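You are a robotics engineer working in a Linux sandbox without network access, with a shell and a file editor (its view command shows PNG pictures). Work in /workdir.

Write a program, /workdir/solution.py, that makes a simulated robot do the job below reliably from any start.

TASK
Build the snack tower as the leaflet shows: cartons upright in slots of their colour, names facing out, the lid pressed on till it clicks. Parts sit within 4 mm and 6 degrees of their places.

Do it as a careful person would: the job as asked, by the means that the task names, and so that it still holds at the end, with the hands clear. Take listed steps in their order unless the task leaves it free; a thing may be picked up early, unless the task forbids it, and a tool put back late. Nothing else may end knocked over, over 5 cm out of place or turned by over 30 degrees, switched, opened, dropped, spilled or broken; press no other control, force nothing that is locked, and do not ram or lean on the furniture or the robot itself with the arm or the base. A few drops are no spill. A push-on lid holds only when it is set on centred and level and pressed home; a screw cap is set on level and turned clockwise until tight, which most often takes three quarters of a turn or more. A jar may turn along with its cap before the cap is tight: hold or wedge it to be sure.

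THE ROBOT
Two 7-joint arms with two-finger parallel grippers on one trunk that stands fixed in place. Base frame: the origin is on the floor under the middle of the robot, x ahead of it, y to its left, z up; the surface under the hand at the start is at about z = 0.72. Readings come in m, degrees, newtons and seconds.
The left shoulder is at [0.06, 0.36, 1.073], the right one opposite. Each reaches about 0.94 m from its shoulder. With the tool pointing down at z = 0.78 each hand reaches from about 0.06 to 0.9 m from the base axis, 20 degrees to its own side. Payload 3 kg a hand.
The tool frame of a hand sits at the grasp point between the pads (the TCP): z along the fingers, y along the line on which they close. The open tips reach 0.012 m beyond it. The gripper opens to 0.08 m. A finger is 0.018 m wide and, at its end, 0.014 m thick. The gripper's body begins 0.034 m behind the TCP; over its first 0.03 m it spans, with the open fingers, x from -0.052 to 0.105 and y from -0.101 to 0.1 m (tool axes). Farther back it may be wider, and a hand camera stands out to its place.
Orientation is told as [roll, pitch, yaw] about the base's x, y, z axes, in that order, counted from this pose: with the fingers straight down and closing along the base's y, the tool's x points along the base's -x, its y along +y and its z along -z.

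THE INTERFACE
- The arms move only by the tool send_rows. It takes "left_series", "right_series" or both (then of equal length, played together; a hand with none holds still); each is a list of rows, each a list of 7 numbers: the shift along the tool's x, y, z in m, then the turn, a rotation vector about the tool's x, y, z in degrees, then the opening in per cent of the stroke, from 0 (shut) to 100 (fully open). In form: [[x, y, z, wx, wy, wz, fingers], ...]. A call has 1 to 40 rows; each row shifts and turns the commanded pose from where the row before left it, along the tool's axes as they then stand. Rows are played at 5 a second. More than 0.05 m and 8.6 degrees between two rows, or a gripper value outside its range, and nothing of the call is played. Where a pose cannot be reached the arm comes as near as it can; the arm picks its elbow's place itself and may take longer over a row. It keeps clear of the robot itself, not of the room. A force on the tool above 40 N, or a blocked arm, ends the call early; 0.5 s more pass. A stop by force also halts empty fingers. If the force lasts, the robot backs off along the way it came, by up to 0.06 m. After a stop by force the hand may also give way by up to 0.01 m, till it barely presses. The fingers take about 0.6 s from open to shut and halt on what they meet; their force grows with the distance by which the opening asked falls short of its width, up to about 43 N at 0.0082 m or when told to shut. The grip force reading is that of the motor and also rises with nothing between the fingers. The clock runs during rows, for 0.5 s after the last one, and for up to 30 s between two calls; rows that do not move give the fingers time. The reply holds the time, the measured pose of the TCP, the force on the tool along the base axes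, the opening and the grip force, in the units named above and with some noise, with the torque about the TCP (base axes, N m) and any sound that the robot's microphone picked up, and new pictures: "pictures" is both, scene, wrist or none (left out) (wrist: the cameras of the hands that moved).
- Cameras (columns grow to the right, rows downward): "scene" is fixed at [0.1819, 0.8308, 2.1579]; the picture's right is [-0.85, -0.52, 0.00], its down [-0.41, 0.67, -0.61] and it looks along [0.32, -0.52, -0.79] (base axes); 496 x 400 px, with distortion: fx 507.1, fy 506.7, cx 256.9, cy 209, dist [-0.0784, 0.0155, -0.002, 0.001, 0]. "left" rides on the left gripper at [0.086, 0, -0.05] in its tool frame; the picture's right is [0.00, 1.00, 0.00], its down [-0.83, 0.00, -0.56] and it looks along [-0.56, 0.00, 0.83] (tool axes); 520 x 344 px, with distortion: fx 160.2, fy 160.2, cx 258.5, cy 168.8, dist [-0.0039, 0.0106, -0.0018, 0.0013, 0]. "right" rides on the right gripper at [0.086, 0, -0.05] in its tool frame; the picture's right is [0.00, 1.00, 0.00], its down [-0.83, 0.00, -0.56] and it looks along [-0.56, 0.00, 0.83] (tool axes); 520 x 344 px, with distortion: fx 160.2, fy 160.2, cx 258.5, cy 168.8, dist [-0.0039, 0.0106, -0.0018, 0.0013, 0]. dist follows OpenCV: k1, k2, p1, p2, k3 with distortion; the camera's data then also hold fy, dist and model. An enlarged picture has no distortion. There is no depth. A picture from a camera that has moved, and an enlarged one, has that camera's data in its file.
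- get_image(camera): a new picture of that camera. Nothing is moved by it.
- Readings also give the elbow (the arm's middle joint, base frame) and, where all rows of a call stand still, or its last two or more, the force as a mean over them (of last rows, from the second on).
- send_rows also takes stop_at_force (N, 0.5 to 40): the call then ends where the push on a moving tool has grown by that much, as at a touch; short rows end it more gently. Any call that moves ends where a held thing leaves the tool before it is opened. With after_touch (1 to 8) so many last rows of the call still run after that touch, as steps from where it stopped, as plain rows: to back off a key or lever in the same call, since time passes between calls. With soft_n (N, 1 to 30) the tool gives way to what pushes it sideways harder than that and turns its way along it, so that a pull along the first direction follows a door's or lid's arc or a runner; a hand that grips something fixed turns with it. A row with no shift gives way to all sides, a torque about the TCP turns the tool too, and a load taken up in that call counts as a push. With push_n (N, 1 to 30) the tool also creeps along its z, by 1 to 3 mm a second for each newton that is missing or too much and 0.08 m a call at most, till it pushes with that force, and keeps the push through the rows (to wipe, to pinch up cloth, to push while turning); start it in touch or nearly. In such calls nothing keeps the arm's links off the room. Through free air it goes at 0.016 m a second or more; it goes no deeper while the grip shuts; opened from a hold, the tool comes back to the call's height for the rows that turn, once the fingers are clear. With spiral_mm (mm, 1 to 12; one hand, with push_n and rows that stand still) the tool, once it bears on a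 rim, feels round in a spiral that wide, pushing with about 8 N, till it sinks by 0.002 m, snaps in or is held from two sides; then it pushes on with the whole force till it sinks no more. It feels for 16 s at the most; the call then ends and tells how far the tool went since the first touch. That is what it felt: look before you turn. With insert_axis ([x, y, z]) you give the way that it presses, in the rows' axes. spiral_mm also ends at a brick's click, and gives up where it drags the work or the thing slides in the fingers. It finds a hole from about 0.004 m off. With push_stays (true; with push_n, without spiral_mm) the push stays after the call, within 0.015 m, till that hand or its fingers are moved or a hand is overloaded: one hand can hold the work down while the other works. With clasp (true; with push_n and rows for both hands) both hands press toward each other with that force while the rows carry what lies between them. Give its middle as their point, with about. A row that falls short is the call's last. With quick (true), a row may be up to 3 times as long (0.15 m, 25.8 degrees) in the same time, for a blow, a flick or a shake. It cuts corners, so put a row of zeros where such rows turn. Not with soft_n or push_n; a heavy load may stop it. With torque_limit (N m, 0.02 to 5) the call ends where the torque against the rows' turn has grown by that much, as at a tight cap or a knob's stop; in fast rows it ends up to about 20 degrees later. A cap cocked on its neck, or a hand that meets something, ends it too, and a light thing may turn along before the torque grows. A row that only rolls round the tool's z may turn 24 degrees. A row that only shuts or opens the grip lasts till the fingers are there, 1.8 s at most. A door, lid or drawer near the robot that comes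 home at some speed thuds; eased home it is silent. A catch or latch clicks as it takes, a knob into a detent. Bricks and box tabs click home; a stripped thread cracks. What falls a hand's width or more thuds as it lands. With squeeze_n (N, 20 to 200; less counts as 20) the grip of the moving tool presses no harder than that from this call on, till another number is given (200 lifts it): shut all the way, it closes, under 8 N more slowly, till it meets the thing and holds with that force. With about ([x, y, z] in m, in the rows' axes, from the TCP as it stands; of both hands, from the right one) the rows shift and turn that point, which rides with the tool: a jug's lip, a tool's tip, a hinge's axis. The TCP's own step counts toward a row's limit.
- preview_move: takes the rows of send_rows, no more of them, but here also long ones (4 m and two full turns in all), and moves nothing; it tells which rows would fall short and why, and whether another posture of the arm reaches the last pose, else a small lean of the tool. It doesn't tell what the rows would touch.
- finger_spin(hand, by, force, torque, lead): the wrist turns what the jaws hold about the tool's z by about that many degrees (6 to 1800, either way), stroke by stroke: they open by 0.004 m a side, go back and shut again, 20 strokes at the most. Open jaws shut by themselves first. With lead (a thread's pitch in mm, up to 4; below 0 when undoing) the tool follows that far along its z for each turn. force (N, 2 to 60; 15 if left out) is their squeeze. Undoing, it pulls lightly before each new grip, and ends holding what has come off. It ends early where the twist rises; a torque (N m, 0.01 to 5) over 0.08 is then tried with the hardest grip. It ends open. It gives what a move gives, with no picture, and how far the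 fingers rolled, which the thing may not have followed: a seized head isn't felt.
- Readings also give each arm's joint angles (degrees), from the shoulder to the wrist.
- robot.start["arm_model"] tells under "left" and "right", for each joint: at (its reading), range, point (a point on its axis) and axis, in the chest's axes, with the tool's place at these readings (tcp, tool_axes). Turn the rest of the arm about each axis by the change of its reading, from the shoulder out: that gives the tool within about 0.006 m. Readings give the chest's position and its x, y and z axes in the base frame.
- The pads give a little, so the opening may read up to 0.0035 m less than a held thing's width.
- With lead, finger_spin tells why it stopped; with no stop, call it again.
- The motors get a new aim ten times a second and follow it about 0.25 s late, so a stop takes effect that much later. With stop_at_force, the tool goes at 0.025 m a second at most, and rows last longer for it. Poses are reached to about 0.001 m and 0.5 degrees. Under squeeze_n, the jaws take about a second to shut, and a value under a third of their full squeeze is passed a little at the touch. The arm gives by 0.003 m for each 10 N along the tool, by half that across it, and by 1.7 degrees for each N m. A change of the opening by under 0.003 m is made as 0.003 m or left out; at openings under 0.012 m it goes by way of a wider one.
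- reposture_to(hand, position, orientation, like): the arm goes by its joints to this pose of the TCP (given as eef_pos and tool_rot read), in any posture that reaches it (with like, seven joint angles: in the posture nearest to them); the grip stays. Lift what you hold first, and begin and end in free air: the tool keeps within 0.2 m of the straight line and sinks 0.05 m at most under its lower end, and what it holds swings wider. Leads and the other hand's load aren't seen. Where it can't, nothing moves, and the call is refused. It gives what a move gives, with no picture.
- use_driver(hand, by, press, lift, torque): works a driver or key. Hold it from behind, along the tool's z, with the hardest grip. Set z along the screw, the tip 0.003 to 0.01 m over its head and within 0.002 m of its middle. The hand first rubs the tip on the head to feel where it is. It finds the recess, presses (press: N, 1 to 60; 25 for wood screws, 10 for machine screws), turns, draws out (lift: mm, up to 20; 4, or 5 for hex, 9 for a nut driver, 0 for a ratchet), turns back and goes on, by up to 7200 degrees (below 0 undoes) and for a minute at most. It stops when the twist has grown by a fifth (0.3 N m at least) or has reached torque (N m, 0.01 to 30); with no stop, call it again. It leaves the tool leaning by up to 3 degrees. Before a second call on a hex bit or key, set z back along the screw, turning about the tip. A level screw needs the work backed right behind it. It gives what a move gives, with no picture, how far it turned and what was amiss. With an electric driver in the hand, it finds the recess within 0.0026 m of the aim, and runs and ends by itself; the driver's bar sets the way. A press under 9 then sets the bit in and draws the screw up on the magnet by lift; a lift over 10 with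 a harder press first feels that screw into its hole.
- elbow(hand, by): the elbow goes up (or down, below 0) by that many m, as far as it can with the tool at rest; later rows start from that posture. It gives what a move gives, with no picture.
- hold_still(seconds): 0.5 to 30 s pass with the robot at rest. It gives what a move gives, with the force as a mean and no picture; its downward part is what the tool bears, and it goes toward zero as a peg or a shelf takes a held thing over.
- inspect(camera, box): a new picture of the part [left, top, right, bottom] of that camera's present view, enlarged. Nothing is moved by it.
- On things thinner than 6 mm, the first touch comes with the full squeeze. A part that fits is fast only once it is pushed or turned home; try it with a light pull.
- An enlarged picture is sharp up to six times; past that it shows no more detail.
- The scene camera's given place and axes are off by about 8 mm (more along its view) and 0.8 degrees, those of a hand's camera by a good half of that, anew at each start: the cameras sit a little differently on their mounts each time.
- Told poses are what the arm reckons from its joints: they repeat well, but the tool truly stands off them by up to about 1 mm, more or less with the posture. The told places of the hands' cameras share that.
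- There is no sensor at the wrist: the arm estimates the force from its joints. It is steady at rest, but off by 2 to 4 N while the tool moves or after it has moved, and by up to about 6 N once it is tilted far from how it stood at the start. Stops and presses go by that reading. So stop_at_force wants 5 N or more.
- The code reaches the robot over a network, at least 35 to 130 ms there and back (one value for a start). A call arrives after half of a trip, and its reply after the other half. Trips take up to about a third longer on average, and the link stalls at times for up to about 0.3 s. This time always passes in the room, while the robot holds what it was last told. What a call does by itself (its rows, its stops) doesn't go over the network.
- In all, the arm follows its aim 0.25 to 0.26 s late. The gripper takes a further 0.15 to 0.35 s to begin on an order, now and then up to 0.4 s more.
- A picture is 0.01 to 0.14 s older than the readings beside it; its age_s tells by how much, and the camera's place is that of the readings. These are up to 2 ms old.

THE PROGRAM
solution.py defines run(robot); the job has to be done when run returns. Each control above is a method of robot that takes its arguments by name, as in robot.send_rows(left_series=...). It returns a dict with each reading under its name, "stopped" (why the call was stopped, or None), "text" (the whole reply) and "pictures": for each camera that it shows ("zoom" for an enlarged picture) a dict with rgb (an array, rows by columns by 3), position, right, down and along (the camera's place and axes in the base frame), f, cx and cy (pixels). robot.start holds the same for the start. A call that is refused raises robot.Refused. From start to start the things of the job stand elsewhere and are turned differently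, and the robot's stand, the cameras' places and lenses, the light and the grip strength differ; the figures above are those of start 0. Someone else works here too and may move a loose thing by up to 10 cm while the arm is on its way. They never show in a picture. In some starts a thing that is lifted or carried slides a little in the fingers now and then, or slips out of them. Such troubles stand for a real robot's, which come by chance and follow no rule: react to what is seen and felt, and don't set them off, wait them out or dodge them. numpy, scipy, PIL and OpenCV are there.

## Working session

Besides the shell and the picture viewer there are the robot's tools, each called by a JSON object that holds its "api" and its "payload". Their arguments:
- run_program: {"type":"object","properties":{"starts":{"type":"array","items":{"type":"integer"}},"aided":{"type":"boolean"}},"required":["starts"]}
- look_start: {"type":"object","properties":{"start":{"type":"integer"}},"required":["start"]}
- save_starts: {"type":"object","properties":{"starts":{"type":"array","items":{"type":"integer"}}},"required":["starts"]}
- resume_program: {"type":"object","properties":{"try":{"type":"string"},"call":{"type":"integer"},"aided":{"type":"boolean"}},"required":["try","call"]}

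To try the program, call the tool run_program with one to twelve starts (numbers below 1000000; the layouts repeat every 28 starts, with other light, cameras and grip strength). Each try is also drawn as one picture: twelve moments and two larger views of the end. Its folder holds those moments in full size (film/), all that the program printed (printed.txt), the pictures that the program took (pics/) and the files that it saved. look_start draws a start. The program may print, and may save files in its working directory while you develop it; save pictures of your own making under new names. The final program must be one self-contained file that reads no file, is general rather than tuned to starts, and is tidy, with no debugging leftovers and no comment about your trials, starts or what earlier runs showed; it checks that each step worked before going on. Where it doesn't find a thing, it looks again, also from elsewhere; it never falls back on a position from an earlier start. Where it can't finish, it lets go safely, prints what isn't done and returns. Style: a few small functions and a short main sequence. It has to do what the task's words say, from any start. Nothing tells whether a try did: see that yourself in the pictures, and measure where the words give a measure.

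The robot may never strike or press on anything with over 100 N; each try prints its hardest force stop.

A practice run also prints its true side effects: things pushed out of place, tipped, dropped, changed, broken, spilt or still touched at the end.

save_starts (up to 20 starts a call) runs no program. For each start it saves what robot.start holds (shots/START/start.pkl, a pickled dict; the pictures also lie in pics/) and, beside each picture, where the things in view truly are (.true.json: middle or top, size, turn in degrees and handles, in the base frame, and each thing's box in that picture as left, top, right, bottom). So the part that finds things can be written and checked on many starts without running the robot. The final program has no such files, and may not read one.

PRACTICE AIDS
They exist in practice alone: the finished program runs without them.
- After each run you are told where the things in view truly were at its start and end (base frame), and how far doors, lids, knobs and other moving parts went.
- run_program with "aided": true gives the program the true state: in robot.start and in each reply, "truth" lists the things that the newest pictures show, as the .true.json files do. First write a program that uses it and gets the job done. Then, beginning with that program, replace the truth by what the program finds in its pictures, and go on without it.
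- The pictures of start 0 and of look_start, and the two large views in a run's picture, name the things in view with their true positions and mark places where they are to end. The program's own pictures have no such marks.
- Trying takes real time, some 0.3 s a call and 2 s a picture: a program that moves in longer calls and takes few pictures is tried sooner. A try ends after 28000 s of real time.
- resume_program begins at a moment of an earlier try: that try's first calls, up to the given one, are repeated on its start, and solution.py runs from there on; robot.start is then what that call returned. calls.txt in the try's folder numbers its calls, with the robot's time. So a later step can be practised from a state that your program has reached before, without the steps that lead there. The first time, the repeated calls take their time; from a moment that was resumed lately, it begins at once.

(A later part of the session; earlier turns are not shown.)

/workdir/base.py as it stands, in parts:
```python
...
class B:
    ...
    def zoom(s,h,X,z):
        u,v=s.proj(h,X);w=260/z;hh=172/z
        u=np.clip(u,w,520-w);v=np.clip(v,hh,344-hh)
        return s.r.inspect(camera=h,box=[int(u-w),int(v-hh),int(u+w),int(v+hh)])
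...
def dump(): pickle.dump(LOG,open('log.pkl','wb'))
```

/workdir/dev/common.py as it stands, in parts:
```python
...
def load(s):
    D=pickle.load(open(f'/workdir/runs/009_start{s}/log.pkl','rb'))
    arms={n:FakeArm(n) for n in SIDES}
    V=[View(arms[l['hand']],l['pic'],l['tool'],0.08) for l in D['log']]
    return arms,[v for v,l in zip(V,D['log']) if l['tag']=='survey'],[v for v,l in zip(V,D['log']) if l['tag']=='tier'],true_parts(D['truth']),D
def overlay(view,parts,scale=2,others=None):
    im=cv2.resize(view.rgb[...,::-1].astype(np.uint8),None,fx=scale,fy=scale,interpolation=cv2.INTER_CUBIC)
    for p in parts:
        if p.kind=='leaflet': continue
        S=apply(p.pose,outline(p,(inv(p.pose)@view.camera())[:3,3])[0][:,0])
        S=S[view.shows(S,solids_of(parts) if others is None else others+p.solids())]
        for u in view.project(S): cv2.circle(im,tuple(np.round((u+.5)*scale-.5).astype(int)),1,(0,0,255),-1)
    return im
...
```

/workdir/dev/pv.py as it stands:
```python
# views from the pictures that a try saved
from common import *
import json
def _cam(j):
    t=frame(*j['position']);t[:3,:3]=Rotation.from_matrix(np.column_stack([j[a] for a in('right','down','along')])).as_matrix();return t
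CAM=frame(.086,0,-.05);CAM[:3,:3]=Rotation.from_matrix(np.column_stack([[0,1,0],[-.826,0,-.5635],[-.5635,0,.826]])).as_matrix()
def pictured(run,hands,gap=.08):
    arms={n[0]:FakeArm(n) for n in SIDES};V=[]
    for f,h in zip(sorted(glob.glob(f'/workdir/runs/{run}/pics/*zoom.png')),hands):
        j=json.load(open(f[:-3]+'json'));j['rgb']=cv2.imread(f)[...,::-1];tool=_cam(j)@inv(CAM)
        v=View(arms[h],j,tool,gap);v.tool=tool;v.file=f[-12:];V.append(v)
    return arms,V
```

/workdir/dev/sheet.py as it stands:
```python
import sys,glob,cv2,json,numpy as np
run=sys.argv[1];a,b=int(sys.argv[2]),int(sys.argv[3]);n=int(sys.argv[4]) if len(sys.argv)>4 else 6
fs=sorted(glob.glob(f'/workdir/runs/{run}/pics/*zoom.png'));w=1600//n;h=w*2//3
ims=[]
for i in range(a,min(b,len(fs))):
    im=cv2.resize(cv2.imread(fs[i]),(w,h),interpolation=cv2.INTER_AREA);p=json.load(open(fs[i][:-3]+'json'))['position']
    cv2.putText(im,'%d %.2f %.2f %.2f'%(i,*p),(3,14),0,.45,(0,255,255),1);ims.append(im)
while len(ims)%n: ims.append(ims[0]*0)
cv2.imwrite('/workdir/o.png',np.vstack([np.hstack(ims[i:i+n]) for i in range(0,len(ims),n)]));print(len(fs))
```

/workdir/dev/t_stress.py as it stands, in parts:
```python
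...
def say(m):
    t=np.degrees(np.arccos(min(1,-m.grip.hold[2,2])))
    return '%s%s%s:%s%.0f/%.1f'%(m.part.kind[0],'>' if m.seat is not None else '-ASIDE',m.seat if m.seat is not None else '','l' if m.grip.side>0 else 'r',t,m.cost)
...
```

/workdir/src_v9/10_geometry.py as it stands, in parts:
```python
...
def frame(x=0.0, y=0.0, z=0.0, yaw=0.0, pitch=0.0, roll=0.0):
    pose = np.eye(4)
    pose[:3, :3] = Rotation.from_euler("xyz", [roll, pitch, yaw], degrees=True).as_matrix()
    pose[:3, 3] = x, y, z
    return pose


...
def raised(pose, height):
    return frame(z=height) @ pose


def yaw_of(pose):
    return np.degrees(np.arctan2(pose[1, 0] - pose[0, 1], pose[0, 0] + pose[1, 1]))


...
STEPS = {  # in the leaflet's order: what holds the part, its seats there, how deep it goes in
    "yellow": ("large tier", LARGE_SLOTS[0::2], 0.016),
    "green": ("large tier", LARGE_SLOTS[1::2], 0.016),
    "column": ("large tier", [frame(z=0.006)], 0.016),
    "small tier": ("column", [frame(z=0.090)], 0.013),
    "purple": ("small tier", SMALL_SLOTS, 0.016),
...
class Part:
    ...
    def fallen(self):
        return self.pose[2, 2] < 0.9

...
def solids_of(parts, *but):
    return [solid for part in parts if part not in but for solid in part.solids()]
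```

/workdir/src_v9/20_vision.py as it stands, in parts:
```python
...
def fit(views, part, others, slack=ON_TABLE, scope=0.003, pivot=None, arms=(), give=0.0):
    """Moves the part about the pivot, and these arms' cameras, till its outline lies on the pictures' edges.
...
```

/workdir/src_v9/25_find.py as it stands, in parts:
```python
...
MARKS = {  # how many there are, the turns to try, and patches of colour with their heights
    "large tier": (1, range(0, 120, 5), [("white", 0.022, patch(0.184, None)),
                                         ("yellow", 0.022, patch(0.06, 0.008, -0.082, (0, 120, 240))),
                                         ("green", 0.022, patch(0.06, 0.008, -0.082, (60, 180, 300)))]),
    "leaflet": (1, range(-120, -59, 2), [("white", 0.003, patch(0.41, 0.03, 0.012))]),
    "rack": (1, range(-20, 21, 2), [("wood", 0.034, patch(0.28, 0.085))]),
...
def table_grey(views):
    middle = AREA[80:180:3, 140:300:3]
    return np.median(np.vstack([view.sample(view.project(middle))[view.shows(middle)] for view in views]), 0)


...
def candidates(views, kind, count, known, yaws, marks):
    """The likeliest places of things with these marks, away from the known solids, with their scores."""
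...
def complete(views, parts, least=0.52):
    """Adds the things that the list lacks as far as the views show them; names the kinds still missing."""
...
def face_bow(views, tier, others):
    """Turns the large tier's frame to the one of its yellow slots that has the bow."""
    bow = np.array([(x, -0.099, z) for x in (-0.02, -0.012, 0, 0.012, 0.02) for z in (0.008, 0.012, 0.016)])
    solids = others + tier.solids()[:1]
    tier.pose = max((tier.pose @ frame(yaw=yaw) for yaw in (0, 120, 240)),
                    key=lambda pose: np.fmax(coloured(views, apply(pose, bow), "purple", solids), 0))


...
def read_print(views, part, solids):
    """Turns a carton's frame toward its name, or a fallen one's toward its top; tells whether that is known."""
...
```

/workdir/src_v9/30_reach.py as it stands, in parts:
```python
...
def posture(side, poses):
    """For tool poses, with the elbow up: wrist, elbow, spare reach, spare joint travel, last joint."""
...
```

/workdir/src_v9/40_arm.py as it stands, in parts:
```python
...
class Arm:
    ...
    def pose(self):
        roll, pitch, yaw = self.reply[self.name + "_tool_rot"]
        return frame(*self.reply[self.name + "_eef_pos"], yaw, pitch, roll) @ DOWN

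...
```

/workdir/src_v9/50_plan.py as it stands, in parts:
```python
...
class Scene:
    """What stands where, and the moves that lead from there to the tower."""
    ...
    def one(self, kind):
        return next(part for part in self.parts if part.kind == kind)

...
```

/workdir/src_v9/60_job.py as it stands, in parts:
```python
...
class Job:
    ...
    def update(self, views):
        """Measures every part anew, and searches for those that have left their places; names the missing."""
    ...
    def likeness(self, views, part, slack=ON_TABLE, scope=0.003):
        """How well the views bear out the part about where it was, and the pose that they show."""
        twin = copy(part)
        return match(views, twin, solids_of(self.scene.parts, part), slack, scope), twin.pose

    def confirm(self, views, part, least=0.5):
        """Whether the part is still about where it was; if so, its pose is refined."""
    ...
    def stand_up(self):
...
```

View /workdir/o.png

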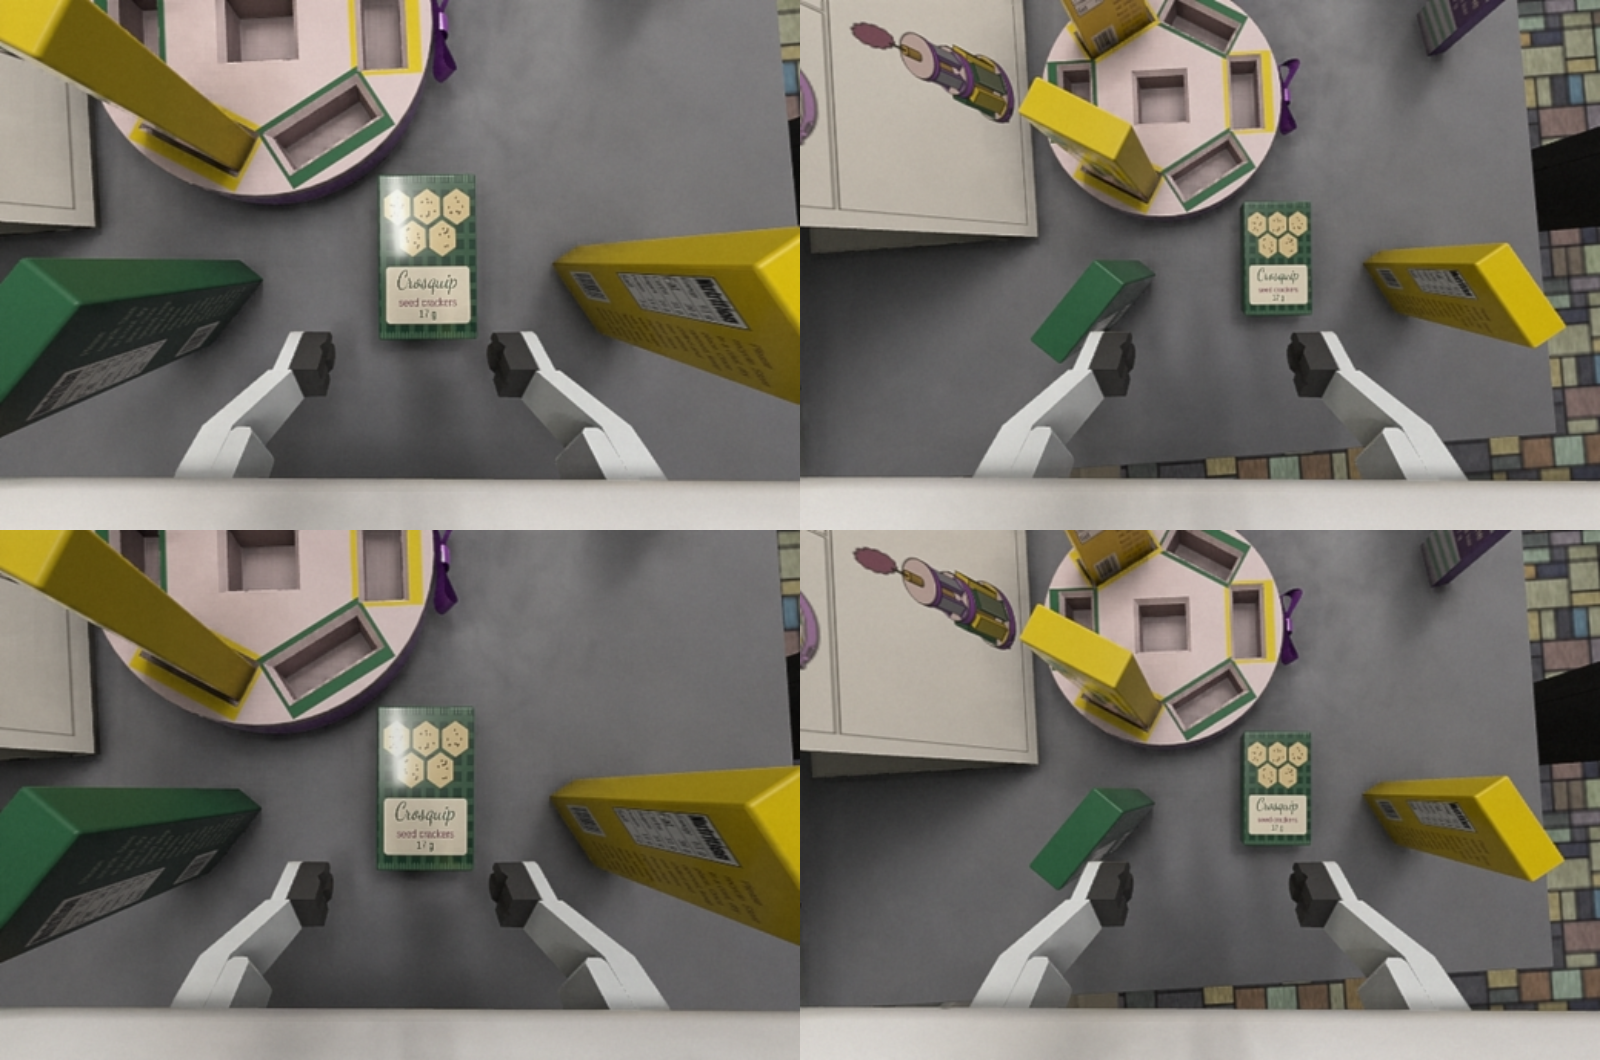

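```bash
cd /workdir/dev && cat t_stress.py | head -70; cat common.py; cat > a172.py <<'E'
from t_stress import *
from pv import pictured
H='l'*8
hands=list('llllrrrr')+['l']*183
import json
fs=sorted(glob.glob('/workdir/runs/052_start172/pics/*zoom.png'))
print(json.load(open(fs[80][:-3]+'json')))
for i,f in enumerate(fs[69:191]):
    j=json.load(open(f[:-3]+'json'));print(i+69,f[-12:-9],np.round(j['position'],3).tolist(),end=' | ') if abs(j['position'][2]-1.09)>.004 else None
E
OMP_NUM_THREADS=1 python3 a172.py
```

```text
from common import *
import os
W=pickle.load(open('/workdir/dev/worlds28.pkl','rb'))
def say(m):
    t=np.degrees(np.arccos(min(1,-m.grip.hold[2,2])))
    return '%s%s%s:%s%.0f/%.1f'%(m.part.kind[0],'>' if m.seat is not None else '-ASIDE',m.seat if m.seat is not None else '','l' if m.grip.side>0 else 'r',t,m.cost)
def shove(sc,rng,kinds):
    for _ in range(50):
        L=sc.loose(kinds)
        if not L: return ''
        p=L[rng.integers(len(L))];a=rng.uniform(0,6.283);d=rng.uniform(.03,.1)
        q=frame(d*np.cos(a),d*np.sin(a))@p.pose@frame(yaw=rng.uniform(-20,20))
        rim=apply(q,outline(Part(p.kind,q))[0][:,0])
        if distance(rim,solids_of(sc.parts,p)).min()>.006 and cv2.pointPolygonTest(sc.ground,tuple(q[:2,3]),True)>-.05:
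            p.pose=q;return 'SHOVE-%s'%p.kind[0]
    return ''
def save(sc,name): pickle.dump(([(p.kind,p.pose,p.seat) for p in sc.parts],sc.ground),open('/workdir/dev/fails/%s.pkl'%name,'wb'))
def restore(name):
    L,g=pickle.load(open('/workdir/dev/fails/%s.pkl'%name,'rb'));P=[]
    for k,p,s in L: q=Part(k,p);q.seat=s;q.read=True;P.append(q)
    sc=Scene(P);sc.ground=g;return sc
def go(sc,name,rng=None,when=(),keep=True):
    o=[];n=0
    for k in STEPS:
        for i in range(14):
            if not sc.open_seats(k): break
            if n in when: o.append(shove(sc,rng,ORDER[1:-1]))
            n+=1
            m=sc.rescue(k) or sc.next_move(k)
            if m.cost==np.inf or i==13:
                if keep: save(sc,name)
                return o+['FAIL','LOOP' if i==13 else 'NOWAY',k]
            m.part.pose,m.part.seat=m.end if m.seat is None or k=='topper' else sc.open_seats(k)[m.seat],m.seat
            if m.seat is None or m.cost>5: o.append(say(m))
    return o
def sim(seed,shoves):
    rng=np.random.default_rng(seed);parts=[Part(k,p@frame(*rng.normal(0,.0007,2),0,rng.normal(0,.5))) for k,p in W[seed%28]]
    for p in parts: p.read=True
    sc=Scene(parts);o=[];tier=sc.one('large tier');m,hit=sc.tier_move()
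    if m.part:
        o.append('DRAG%s%.0f'%(((m.end-tier.pose)[:2,3]*1000).round(),wrap(yaw_of(m.end)-yaw_of(tier.pose))))
        for p in hit:
            a=sc.aside(p,None,m.end,tier.solids())
            if a.cost==np.inf: return o+['FAIL hit']
            p.pose=a.end;o.append(say(a))
        tier.pose=m.end@frame(*rng.normal(0,.001,2),0,rng.normal(0,1))
    return o+go(sc,str(seed),rng,set(rng.integers(0,12,shoves)))
if __name__=='__main__':
    os.makedirs('/workdir/dev/fails',exist_ok=True)
    for seed in eval(sys.argv[1]):
        t=time.time();print(seed,seed%28,*sim(seed,int(sys.argv[2])),'(%.0fs)'%(time.time()-t),flush=True)
import pickle,glob,sys,time
for f in sorted(glob.glob('/workdir/src/[1-5]*.py')): exec(compile(open(f).read(),f,'exec'))
KIND={'large':'large tier','yellow':'yellow','green':'green','gold':'column','small':'small tier','purple':'purple','round':'lid','pink':'topper'}
STARTS=[1,2,3,5,6,7,8,9,10,11,12,13]
class FakeArm:
    def __init__(s,n): s.name=n;s.mount=np.eye(4);s.side=SIDES[n];s.grey=np.ones(3)
def true_parts(T):
    P=[]
    for t in T:
        k=KIND.get(t['name'].split()[0])
        if not k: continue
        p=frame(*t['centre'][:2],t['centre'][2]-t['size'][2]/2 if t['centre'][2]>0.775 else TABLE,t['yaw'])
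        if k=='large tier': p=p@frame(y=0.009)
        P.append(Part(k,p))
    return P
def load(s):
    D=pickle.load(open(f'/workdir/runs/009_start{s}/log.pkl','rb'))
    arms={n:FakeArm(n) for n in SIDES}
    V=[View(arms[l['hand']],l['pic'],l['tool'],0.08) for l in D['log']]
    return arms,[v for v,l in zip(V,D['log']) if l['tag']=='survey'],[v for v,l in zip(V,D['log']) if l['tag']=='tier'],true_parts(D['truth']),D
def overlay(view,parts,scale=2,others=None):
    im=cv2.resize(view.rgb[...,::-1].astype(np.uint8),None,fx=scale,fy=scale,interpolation=cv2.INTER_CUBIC)
    for p in parts:
        if p.kind=='leaflet': continue
        S=apply(p.pose,outline(p,(inv(p.pose)@view.camera())[:3,3])[0][:,0])
        S=S[view.shows(S,solids_of(parts) if others is None else others+p.solids())]
        for u in view.project(S): cv2.circle(im,tuple(np.round((u+.5)*scale-.5).astype(int)),1,(0,0,255),-1)
    return im
COL={'yellow':(0,200,255),'green':(0,140,0),'purple':(200,60,160),'column':(0,120,180),'topper':(150,100,255),'rack':(0,0,255)}
def draw(parts,scale=620,label=''):
    im=np.full((int(.62*scale),int(.92*scale),3),255,np.uint8)
    for p in parts:
        for pose,(w,d,b,t) in p.solids():
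            X=np.array([(i*w/2,j*d/2,z) for i in(1,-1) for j in(1,-1) for z in(b,t)]) if d else ring(w/2,t)[:,0]
            X=apply(pose,X);U=cv2.convexHull(np.int32(np.c_[(.37-X[:,1])*scale,(1.05-X[:,0])*scale]))
            cv2.polylines(im,[U],True,COL.get(p.kind,(90,90,90)),2 if p.seat is None else 1)
    cv2.putText(im,label,(5,20),0,.6,(0,0,0),1);cv2.rectangle(im,(0,0),im.shape[1::-1],(0,0,0),2)
    return im
{'position': [0.6471, 0.0947, 0.8735], 'right': [-0.9981, 0.0614, 0.0041], 'down': [0.0613, 0.9981, -0.0104], 'along': [-0.0048, -0.0101, -0.9999], 'f': 162.9, 'cx': 259.8, 'cy': 169.2, 'age_s': 0.04}
69 274 [0.648, 0.096, 0.873] | 70 276 [0.603, 0.099, 0.903] | 71 278 [0.693, 0.092, 0.933] | 80 303 [0.647, 0.095, 0.874] | 81 305 [0.602, 0.098, 0.903] | 82 308 [0.692, 0.092, 0.933] | 91 338 [0.647, 0.095, 0.873] | 100 368 [0.647, 0.095, 0.873] | 109 397 [0.648, 0.095, 0.873] | 110 399 [0.603, 0.099, 0.903] | 111 401 [0.692, 0.093, 0.933] | 120 434 [0.648, 0.096, 0.874] | 121 436 [0.603, 0.098, 0.933] | 122 438 [0.694, 0.093, 0.932] | 131 468 [0.647, 0.095, 0.873] | 132 472 [0.602, 0.098, 0.903] | 133 474 [0.693, 0.095, 0.933] | 142 504 [0.648, 0.096, 0.872] | 151 533 [0.647, 0.096, 0.873] | 152 535 [0.602, 0.1, 0.903] | 153 537 [0.692, 0.093, 0.933] | 162 570 [0.647, 0.095, 0.873] | 163 574 [0.603, 0.099, 0.903] | 164 576 [0.692, 0.094, 0.933] | 173 604 [0.7, 0.198, 0.912] | 174 606 [0.565, 0.022, 0.912] | 175 608 [0.638, 0.088, 0.873] | 176 613 [0.476, 0.096, 0.857] | 177 618 [0.479, 0.091, 0.874] | 178 622 [0.552, 0.002, 0.912] | 179 630 [0.475, 0.096, 0.878] | 180 633 [0.437, 0.073, 0.878] | 181 635 [0.514, 0.118, 0.938] | 190 659 [0.457, 0.264, 0.912] | 
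```

```bash
cd /workdir/dev && cat > a172.py <<'E'
from t_stress import *
from pv import pictured
exec(open('/workdir/src/60_job.py').read())
hands=list('llllrrrr')+['l']*183
for a,s in ((72,'llllrrrr'),(83,'llllrrrr')): hands[a:a+8]=s
arms,V=pictured('052_start172',hands);arms['l'].grey=table_grey(V[:4]);arms['r'].grey=table_grey(V[4:8]);A=list(arms.values())
for tier,_ in candidates(V[:8],'large tier',5,[],*MARKS['large tier'][1:]):
    fit(V[:8],tier,[],scope=.012,arms=A);f=fit(V[:8],tier,[],scope=.008,arms=A)
    if f>.5: break
    for a in A: a.mount=np.eye(4)
parts=[tier];print(complete(V[:8],parts,.68) and complete(V[:8],parts));face_bow(V[:8],tier,solids_of(parts,tier))
sc=Scene(parts);parts.append(Part("stand", raised(sc.one("topper").pose, -0.006)))
Y=[p for p in parts if p.kind=='yellow']
for p,xy in zip(Y,[(.751,.019),(.749,-.093)]):
    p.seat=int(np.argmin([np.linalg.norm((tier.pose@s)[:2,3]-xy) for s in STEPS['yellow'][1]]));p.pose=tier.pose@STEPS['yellow'][1][p.seat]
job=Job.__new__(Job);job.scene=sc
print(job.update(V[72:80]))
for p in parts: print(p.kind,p.seat,p.pose[:3,3].round(4),round(yaw_of(p.pose)),round(np.degrees(np.arccos(p.pose[2,2]))))
g=sc.fallen()[0]
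for i in (69,70,71,80): print(i,job.likeness([V[i]],g)[0],fit([V[i]],copy(g),solids_of(parts,g)))
pickle.dump(([(p.kind,p.pose,p.seat) for p in sc.parts],sc.ground),open('fails/172.pkl','wb'))
cv2.imwrite('/workdir/o.png',np.hstack([overlay(V[80],parts,1.5),overlay(V[82],parts,1.5)]))
for flip in (0,1):
    g.read=True
    m=sc.stand_up(g);print(say(m),m.part.kind,m.grip.width,(g.pose@m.grip.hold)[:3,3],m.end[:3,3])
    for n in ('aside','turn_round','unblock','drag'):
        m=getattr(sc,n)(g);print('  ',n,say(m) if m.part else m.cost)
    g.pose=g.pose@frame(z=.088,pitch=180)
E
OMP_NUM_THREADS=1 python3 a172.py
```

```text
[]
['small tier', 'purple', 'topper']
large tier None [ 0.7208 -0.0285  0.72  ] -92 0
leaflet None [ 0.834 -0.159  0.72 ] -92 0
rack None [ 0.6139 -0.5222  0.72  ] 0 0
yellow 2 [0.7551 0.0267 0.726 ] 148 0
yellow 1 [ 0.7515 -0.0858  0.726 ] 28 0
stand None [ 0.5745 -0.3458  0.72  ] -88 0
purple None [ 0.6179 -0.2911  0.72  ] -78 0
green None [0.6349 0.042  0.73  ] 176 90
lid None [ 0.5817 -0.1965  0.72  ] 0 0/workdir/dev/a172.py:18: RuntimeWarning: invalid value encountered in arccos
  for p in parts: print(p.kind,p.seat,p.pose[:3,3].round(4),round(yaw_of(p.pose)),round(np.degrees(np.arccos(p.pose[2,2]))))
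Traceback (most recent call last):
  File "/workdir/dev/a172.py", line 18, in <module>
    for p in parts: print(p.kind,p.seat,p.pose[:3,3].round(4),round(yaw_of(p.pose)),round(np.degrees(np.arccos(p.pose[2,2]))))
                                                                                    ~~~~~^^^^^^^^^^^^^^^^^^^^^^^^^^^^^^^^^^^^
ValueError: cannot convert float NaN to integer
```

View /workdir/o.png

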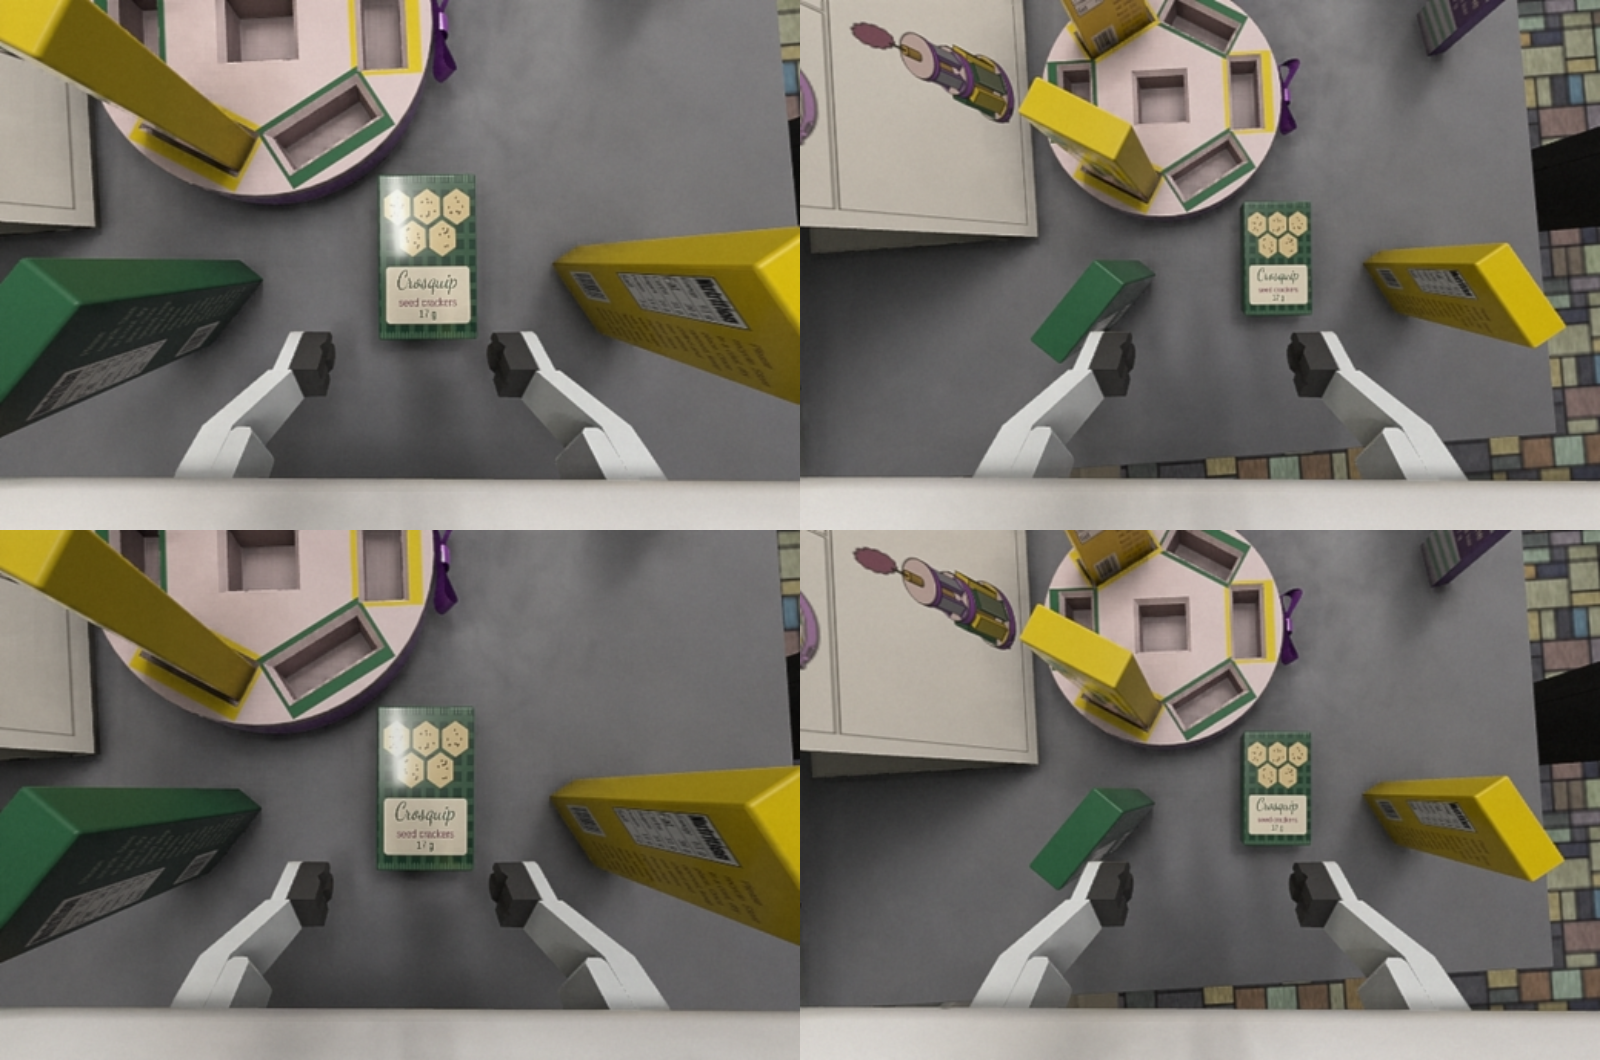

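```bash
cd /workdir/dev && python3 - <<'E'
import json,glob,numpy as np
fs=sorted(glob.glob('/workdir/runs/052_start172/pics/*zoom.png'))
for i,f in enumerate(fs[:16]):
    j=json.load(open(f[:-3]+'json'));print(i,f[-12:-9],np.round(j['position'],3).tolist(),j['f'],j['cx'],j['cy'])
for i in (72,76,80,69,31,32,42): j=json.load(open(fs[i][:-3]+'json'));print(i,j['f'],j['cx'],j['cy'])
E
```

```text
0 004 [0.434, -0.28, 1.091] 162.9 259.8 169.2
1 006 [0.513, -0.06, 1.09] 162.9 259.8 169.2
2 009 [0.825, -0.123, 1.09] 162.9 259.8 169.2
3 011 [0.886, -0.301, 1.09] 162.9 259.8 169.2
4 015 [0.434, 0.28, 1.092] 162.9 259.8 169.2
5 018 [0.515, 0.06, 1.092] 162.9 259.8 169.2
6 021 [0.824, 0.124, 1.092] 162.9 259.8 169.2
7 023 [0.884, 0.301, 1.092] 162.9 259.8 169.2
8 026 [0.758, -0.0, 0.992] 162.9 259.8 169.2
9 028 [0.683, 0.015, 0.992] 162.9 259.8 169.2
10 031 [0.665, -0.055, 0.992] 162.9 259.8 169.2
11 038 [0.76, -0.072, 0.99] 162.9 259.8 169.2
12 041 [0.689, -0.085, 0.99] 162.9 259.8 169.2
13 043 [0.664, -0.017, 0.991] 162.9 259.8 169.2
14 050 [0.548, 0.217, 0.907] 162.9 259.8 169.2
15 056 [0.712, -0.044, 0.964] 162.9 259.8 169.2
72 162.9 259.8 169.2
76 162.9 259.8 169.2
80 162.9 259.8 169.2
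69 162.9 259.8 169.2
31 416.5 249.1 169.5
32 416.5 251.6 180.0
42 162.9 259.8 169.2
```

```bash
cd /workdir/dev && python3 - <<'E'
s=open('a172.py').read()
s=s.replace("list('llllrrrr')+['l']*183","list('rrrrlllllllrrr')+['l']*177").replace("arms['l'].grey=table_grey(V[:4]);arms['r'].grey=table_grey(V[4:8])","arms['r'].grey=table_grey(V[:4]);arms['l'].grey=table_grey(V[4:8])")
s=s.replace("face_bow(V[:8],","print(fit(V[:14],tier,solids_of(parts,tier),arms=A));face_bow(V[:14],").replace("np.arccos(p.pose[2,2])","np.arccos(min(1,p.pose[2,2]))")
open('a172.py','w').write(s)
E
OMP_NUM_THREADS=1 python3 a172.py
```

```text
[]
0.9165350778254004
[]
large tier None [ 0.7166 -0.0359  0.72  ] -92 0
leaflet None [ 0.834 -0.159  0.72 ] -92 0
rack None [ 0.6139 -0.5222  0.72  ] 0 0
small tier None [ 0.7276 -0.2945  0.72  ] 20 0
lid None [ 0.5771 -0.2044  0.72  ] 1 0
yellow 2 [0.7506 0.0195 0.726 ] 148 0
yellow 1 [ 0.7476 -0.0931  0.726 ] 28 0
green None [0.7587 0.1125 0.72  ] 47 0
green None [ 0.4802 -0.1624  0.72  ] -50 0
purple None [ 0.4863 -0.0867  0.72  ] 99 0
purple None [ 0.6128 -0.2999  0.72  ] -78 0
purple None [ 0.4791 -0.325   0.72  ] -119 0
purple None [ 0.668  -0.4263  0.72  ] -13 0
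topper None [ 0.5752 -0.345   0.726 ] -90 1
stand None [ 0.5752 -0.345   0.72  ] -90 0
yellow None [0.5398 0.1215 0.72  ] -60 0
column None [ 0.736  -0.1952  0.72  ] 0 0
green None [0.6402 0.1384 0.73  ] -4 90
69 0.9672131147540983 0.9672131147540983
70 0.9411764705882353 0.9411764705882353
71 0.9647058823529412 0.9647058823529412
80 0.9672131147540983 0.9672131147540983
g-ASIDE:l125/10.4 green 0.052 [0.63926269 0.12642945 0.7365    ] [0.502      0.05189488 0.73      ]
   aside g-ASIDE:r95/67.3
   turn_round g-ASIDE:l125/7.9
   unblock y-ASIDE:l10/5.4
   drag g-ASIDE:l82/1.5
g-ASIDE:l55/2.4 green 0.052 [0.63926269 0.12642945 0.7365    ] [0.63 0.15 0.72]
   aside g-ASIDE:l55/2.4
   turn_round g-ASIDE:l55/5.4
   unblock y-ASIDE:l10/5.4
   drag g-ASIDE:l96/1.6
```

View /workdir/o.png

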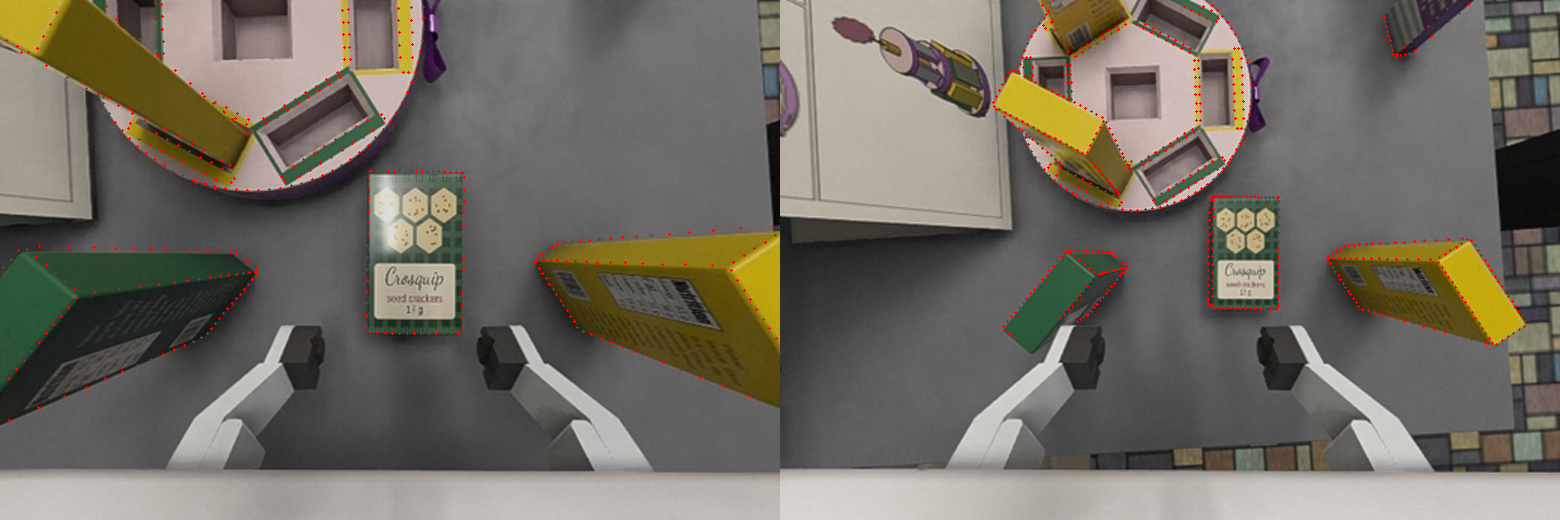

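```bash
cd /workdir/dev && python3 - <<'E'
s=open('a172.py').read()
s=s[:s.index("for p in parts: print(p.kind,p.seat")]
s+='''g=sc.fallen()[0];P=g.pose
for name,views in (('survey',V[72:80]),('survey2',V[83:91]),('close',[V[80]]),('three',V[80:83])):
    print(name)
    for dy in (-18,-12,-6,0,6,12,18):
        row=[]
        for dx in (-12,-6,0,6,12):
            g.pose=frame(dx/1000,dy/1000)@P;s,p=job.likeness(views,g);row.append('%.2f(%3.0f %3.0f)'%(s,*(1000*(p-P)[:2,3])))
        print('  ',*row)
'''
open('b172.py','w').write(s)
E
OMP_NUM_THREADS=1 python3 b172.py
```

```text
[]
0.9165350778254004
[]
survey
   0.28(-13 -16) 0.71( -2 -17) 0.71( -2 -17) 0.44(  9 -18) 0.41(  9 -18)
   0.53(-13  -7) 0.76( -1  -8) 0.75( -1  -8) 0.69( 10  -9) 0.68( 10  -9)
   0.50(-13  -7) 0.76( -1  -8) 0.75( -1  -8) 0.68( 10  -9) 0.68( 10  -9)
   0.71(-11   1) 0.93( -0  -0) 0.93( -0  -0) 0.78( 10  -1) 0.79( 10  -1)
   0.72(-11   1) 0.77(  0   9) 0.77(  1   9) 0.77(  1   9) 0.71( 10   9)
   0.60(-11  10) 0.77(  1   9) 0.77(  1   9) 0.77(  1   9) 0.72( 10   9)
   0.34(-12  21) 0.35(-11  19) 0.59(  1  18) 0.59(  1  18) 0.30( 10  22)
survey2
   0.28(-13 -17) 0.71( -2 -17) 0.71( -2 -17) 0.41(  9 -18) 0.39(  8 -18)
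   0.57(-12  -7) 0.77( -1  -8) 0.77( -0  -8) 0.70( 10  -9) 0.72( 10  -9)
   0.56(-12  -7) 0.77( -1  -8) 0.77( -1  -8) 0.70( 10  -9) 0.70( 10  -9)
   0.75(-12   1) 0.93(  0  -0) 0.93(  0  -0) 0.78( 10  -1) 0.77( 10  -1)
   0.63(-10  10) 0.79(  1   9) 0.78(  1   9) 0.77(  2   9) 0.71( 10   9)
   0.63(-10  10) 0.78(  1   9) 0.78(  1   9) 0.77(  2   9) 0.71( 10   9)
   0.37( -9  18) 0.46(  2  17) 0.58( -1  18) 0.59(  1  18) 0.33( 11  23)
close
   0.00(-11 -20) 0.60( -1 -20) 0.64( -1 -17) 0.53(  3 -17) 0.42( 13 -18)
   0.00(-12 -16) 0.72( -0  -8) 0.72( -0  -8) 0.64(  3  -8) 0.41( 13  -9)
   0.00(-11  -7) 0.48( -2  -8) 0.72( -0  -8) 0.62(  3  -8) 0.47( 11  -8)
   0.35(-11   3) 0.42( -4   2) 0.97(  0   2) 0.92(  4   1) 0.63( 11   1)
   0.35(-11   3) 0.42( -6   2) 0.80(  1   6) 0.75(  4   6) 0.42( 12   5)
   0.42(-10  11) 0.52( -7  10) 0.79(  1   9) 0.69(  5   9) 0.53( 12   9)
   0.32( -9  18) 0.00( -8  18) 0.61(  2  17) 0.57(  5  17) 0.29( 13  15)
three
   0.22(-13 -19) 0.64( -2 -17) 0.65( -2 -17) 0.07(  3 -17) 0.13(  9 -17)
   0.15(-12 -16) 0.72( -1  -8) 0.72( -1  -8) 0.13(  3  -8) 0.00( 10  -8)
   0.20(-12  -7) 0.72( -1  -8) 0.72( -1  -8) 0.12(  3  -8) 0.01( 10  -8)
   0.49(-10   2) 0.69( -4   2) 0.96(  0   2) 0.26(  4   1) 0.19(  9  -0)
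   0.48(-11   3) 0.56( -4   6) 0.80(  0   6) 0.64(  6   7) 0.00( 10   6)
   0.46(-11  11) 0.53( -3  10) 0.76(  1  10) 0.64(  7  10) 0.18(  5   9)
   0.24(-10  18) 0.32( -7  16) 0.66(  2  17) 0.57(  7  16) 0.10(  6  20)
```

```bash
cd /workdir && python3 dev/sheet.py 052_start172 173 191 6; tail -45 runs/052_start172/calls.txt | tr '\n' ';'; ls runs/052_start172/film
```

```text
191
565 1364.7 s inspect;566 1370.9 s send_rows;567 1372.0 s elbow;568 1373.0 s send_rows;569 1373.1 s inspect;570 1383.5 s send_rows;571 1384.3 s send_rows;572 1385.8 s elbow;573 1386.8 s send_rows;574 1394.5 s send_rows;575 1396.1 s elbow;576 1397.1 s send_rows;577 1397.2 s inspect;578 1398.5 s send_rows;579 1398.6 s inspect;580 1400.6 s send_rows;581 1400.7 s inspect;582 1402.8 s send_rows;583 1405.0 s send_rows;584 1410.1 s send_rows;585 1410.2 s inspect;586 1413.0 s send_rows;587 1413.1 s inspect;588 1418.5 s send_rows;589 1418.6 s inspect;590 1421.2 s send_rows;591 1421.4 s inspect;592 1428.0 s send_rows;593 1431.4 s send_rows;594 1431.5 s inspect;595 1434.3 s send_rows;596 1434.5 s inspect;597 1439.9 s send_rows;598 1441.3 s elbow;599 1442.3 s send_rows;600 1442.5 s inspect;601 1445.0 s send_rows;602 1445.1 s inspect;603 1479.9 s send_rows;604 1480.0 s inspect;605 1486.9 s send_rows;606 1492.1 s send_rows;607 1494.9 s reposture_to;608 1495.9 s send_rows;609 1497.3 s send_rows;00_0s.png
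01_54s.png
02_103s.png
03_154s.png
04_217s.png
05_359s.png
06_447s.png
07_653s.png
08_901s.png
09_1111s.png
10_1328s.png
11_1497s.png
```

View /workdir/o.png

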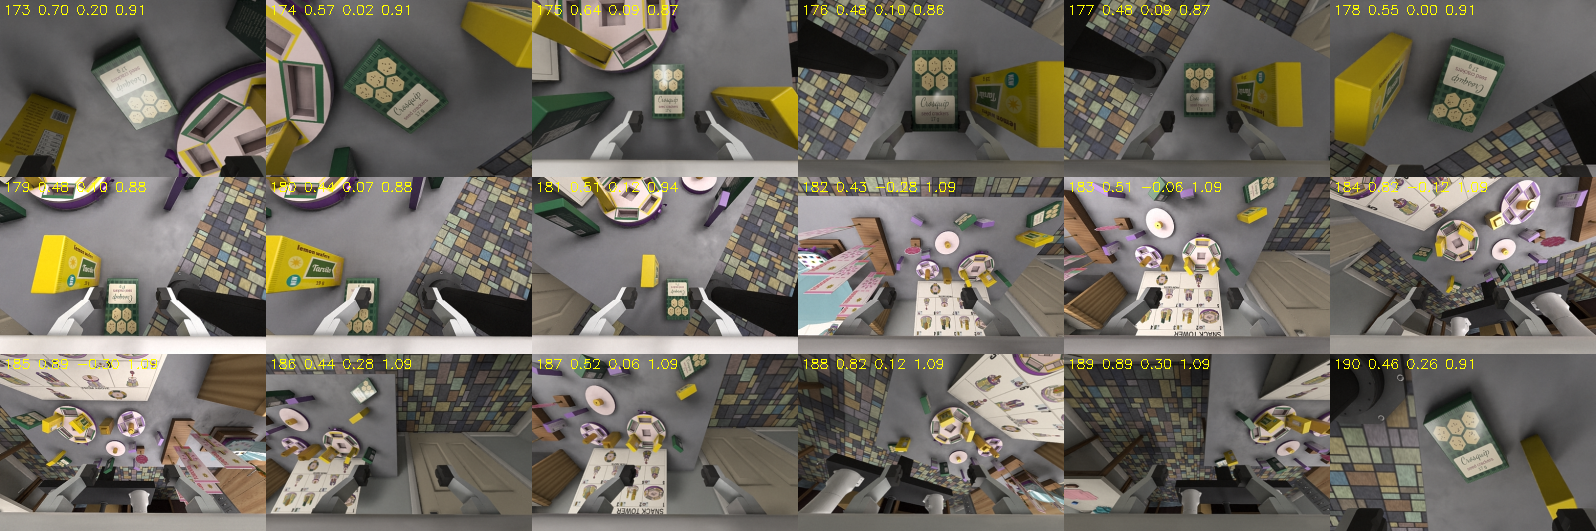

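```bash
cd /workdir/dev && python3 - <<'E'
s=open('a172.py').read()
s=s[:s.index("for p in parts: print(p.kind,p.seat")]
s=s.replace("(83,'llllrrrr'))","(83,'llllrrrr'),(182,'rrrrllll')): hands[a:a+8]=s\nhands[179:182]='rrr'\nfor _ in ()").replace("for _ in (): hands[a:a+8]=s","")
s=s.replace("pictured('052_start172',hands)","pictured('052_start172',hands,.063)").replace("job.update(V[72:80])","job.update(V[182:190])")
s+='''g=sc.fallen()[0];print(job.confirm([V[190]],g),read_print([V[190]],g,solids_of(parts)));P=g.pose;print(P.round(3))
for name,views in (('177',[V[177]]),('178',[V[178]]),('179',[V[179]]),('three',V[179:182])):
    print(name,'edges only %.2f'%fit(views,Part('green',P),solids_of(parts,g)))
    for dy in (-12,-6,0,6,12):
        row=[]
        for dx in (-12,-6,0,6,12):
            g.pose=frame(dx/1000,dy/1000)@P;s,p=job.likeness(views,g);row.append('%.2f(%3.0f %3.0f)'%(s,*(1000*(p-P)[:2,3])))
        print('  ',*row)
g.pose=P
pickle.dump(([(p.kind,p.pose,p.seat) for p in sc.parts],sc.ground,{a.name:(a.mount,a.grey) for a in A}),open('fails/172b.pkl','wb'))
m=sc.stand_up(g);T=P@m.grip.hold;print(say(m),T.round(3),m.end[:3,3],[np.round(x,3) for x in posture(m.grip.side,raised(T,.045))])
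for n in ('aside','turn_round','unblock','drag'):
    m=getattr(sc,n)(g);print('  ',n,say(m) if m.part else m.cost)
'''
open('b172.py','w').write(s)
E
OMP_NUM_THREADS=1 python3 b172.py
```

```text
[]
0.9165350778254004
[]
True True
[[-0.864 -0.    -0.503  0.486]
 [-0.503  0.     0.864  0.104]
 [-0.     1.    -0.     0.73 ]
 [ 0.     0.     0.     1.   ]]
177 edges only 0.30
   0.46(-11 -13) 0.49( -6 -12) 0.39( -1 -11) 0.02(  6 -13) 0.23( 13  -9)
   0.45(-11  -6) 0.37( -8  -4) 0.36(  2  -6) 0.35(  2  -6) 0.22( 13  -9)
   0.41(-17   1) 0.37( -7   1) 0.30( -1  -0) 0.22(  8   3) 0.24( 13   1)
   0.00(-13   6) 0.30(-10   4) 0.28( -2   5) 0.27(  4   7) 0.14( 12   8)
   0.14( -8  12) 0.13( -2  13) 0.23(  0  13) 0.21(  6  13) 0.21(  8  15)
178 edges only 0.31
   0.38(-11  -8) 0.40( -7 -14) 0.00( -1 -16) 0.00(  6 -13) 0.00(  8 -12)
   0.36(-11  -8) 0.31( -8  -6) 0.38( -1  -3) 0.34(  4  -7) 0.19( 13  -8)
   0.35(-16   1) 0.40( -6   2) 0.31( -1  -2) 0.32(  1  -2) 0.17( 13   1)
   0.37(-13   6) 0.33( -7   6) 0.15( -5   8) 0.26(  2   6) 0.22( 14   6)
   0.38(-11  11) 0.15( -8  13) 0.21(  1  10) 0.18(  6  14) 0.07( 13  14)
179 edges only 0.85
   0.61(-16 -10) 0.00( -6 -13) 0.63( -2 -12) 0.61(  6  -9) 0.50(  9  -7)
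   0.59(-12  -6) 0.75( -9  -4) 0.62( -5  -4) 0.51(  7  -4) 0.64(  8  -8)
   0.62(-12   3) 0.93( -6   2) 0.85(  0   1) 0.88(  4   3) 0.27( 10   2)
   0.23( -8   6) 0.88( -5   8) 0.96( -2   4) 0.77(  8   6) 0.83( 10   7)
   0.00(-12  14) 0.88( -5   8) 0.91( -1  11) 0.76(  6  14) 0.82( 12  13)
three edges only 0.93
   0.16(-13 -13) 0.17( -6 -13) 0.56(  1  -9) 0.64(  6  -9) 0.53( 12 -12)
   0.68(-10  -5) 0.85( -3  -2) 0.66( -1  -6) 0.69(  5  -6) 0.48( 12  -6)
   0.69( -7   5) 0.90( -6   2) 0.93(  1   0) 0.86(  5   2) 0.64( 12   2)
   0.86( -8   6) 0.86( -8   6) 0.95( -1   4) 0.76(  8   6) 0.70( 10   7)
   0.51(-12  14) 0.89( -4   9) 0.92( -0  11) 0.70(  6  15) 0.83( 12  13)
g-ASIDE:r45/2.5 [[ 0.356 -0.864  0.356  0.448]
 [-0.611 -0.503 -0.611  0.169]
 [ 0.707 -0.    -0.707  0.736]
 [ 0.     0.     0.     1.   ]] [0.57  0.045 0.72 ] [array([0.351, 0.226, 0.976]), array([ 0.199, -0.08 ,  1.169]), np.float64(0.052), np.float64(63.169), np.float64(5.609)]
   aside g-ASIDE:r45/2.5
   turn_round g-ASIDE:r85/5.4
   unblock y-ASIDE:r0/5.4
   drag g-ASIDE:r93/2.2
```

```bash
cd /workdir && ls dev runs | tr '\n' ' '; grep -l preview_move dev/*.py runs/*/solution.py | head
```

```text
dev: a172.py art.pkl b172.py collect.py common.py crop.py drop_test.py ed.py faces.pkl faces2.pkl fails fails_old fallen_data.py fallen_found.pkl gaps.py geo.py grip_test.py hand.py last.py lg.sh lv.py mkdrag.py mkdrop.py mktopple.py mkworlds.py mkworlds28.py mounts.pkl plan_test.py prints.pkl pv.py retries.py sheet.py showsurvey.py slips.py t_15.py t_19.py t_art.py t_art2.py t_art3.py t_cal.py t_cal2.py t_cal3.py t_cam.py t_cam2.py t_col.py t_det.py t_draw.py t_f27.py t_face.py t_face2.py t_fail.py t_fallen.py t_fallen2.py t_fallen3.py t_fallen4.py t_foot.py t_ftop.py t_gap.py t_hand.py t_inhand.py t_inhand2.py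 t_inhand3.py t_leaf.py t_leaf2.py t_list.py t_ltop.py t_map.py t_miss.py t_mount.py t_perturb.py t_pink.py t_plan.py t_print0.py t_print1.py t_print2.py t_print3.py t_rack.py t_redo.py t_rival.py t_rough.py t_share.py t_share2.py t_standup.py t_stress.py t_survey.py t_top.py t_topple.py t_tp.py t_weak.py t_why.py t_x.py topper_test.py topples.pkl trace.py worlds.pkl worlds28.pkl  runs: 002_start0 003_start0 004_start0 005_start0 006_start4 007_start1 008_start4 009_start1 009_start10 009_start11 009_start12 009_start13 009_start2 009_start3 009_start5 009_start6 009_start7 009_start8 009_start9 010_start8 011_start12 012_start12 013_start12 014_start12 015_start12 016_start1 016_start2 016_start3 016_start5 016_start6 016_start7 017_start1 018_start1 019_start1 020_start3 021_start29 021_start35 022_start0 022_start10 022_start12 022_start3 023_start10 024_start10 025_start28 025_start30 025_start31 025_start32 025_start33 025_start34 025_start36 025_start37 025_start38 025_start39 025_start40 025_start41 026_start56 026_start59 027_start56 028_start56 029_start56 030_start57 030_start58 030_start61 030_start62 030_start63 030_start66 031_start57 031_start58 031_start61 031_start63 032_start56 032_start59 032_start64 032_start67 033_start84 033_start85 033_start86 033_start87 033_start88 033_start89 033_start90 033_start91 033_start92 033_start93 033_start94 033_start95 034_start115 034_start84 034_start87 034_start88 035_start14 035_start15 035_start16 035_start17 035_start18 035_start19 035_start20 036_start14 036_start15 036_start19 037_start42 037_start43 037_start44 037_start45 037_start47 037_start48 038_start21 038_start22 038_start23 038_start24 038_start25 038_start26 038_start27 039_start44 040_start44 041_start44 042_start44 043_start42 044_start140 044_start141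 044_start142 044_start143 044_start144 044_start145 044_start146 044_start147 044_start148 044_start149 044_start150 044_start151 045_start151 046_start156 046_start157 046_start158 046_start159 046_start160 046_start161 046_start162 046_start163 046_start164 046_start165 046_start166 046_start167 047_start166 047_start169 047_start194 047_start197 047_start222 047_start225 048_start225 049_start197 050_start197 051_start197 052_start152 052_start153 052_start154 052_start155 052_start168 052_start170 052_start171 052_start172 052_start173 052_start174 052_start175 052_start176 053_start172 runs/005_start0/solution.py
```

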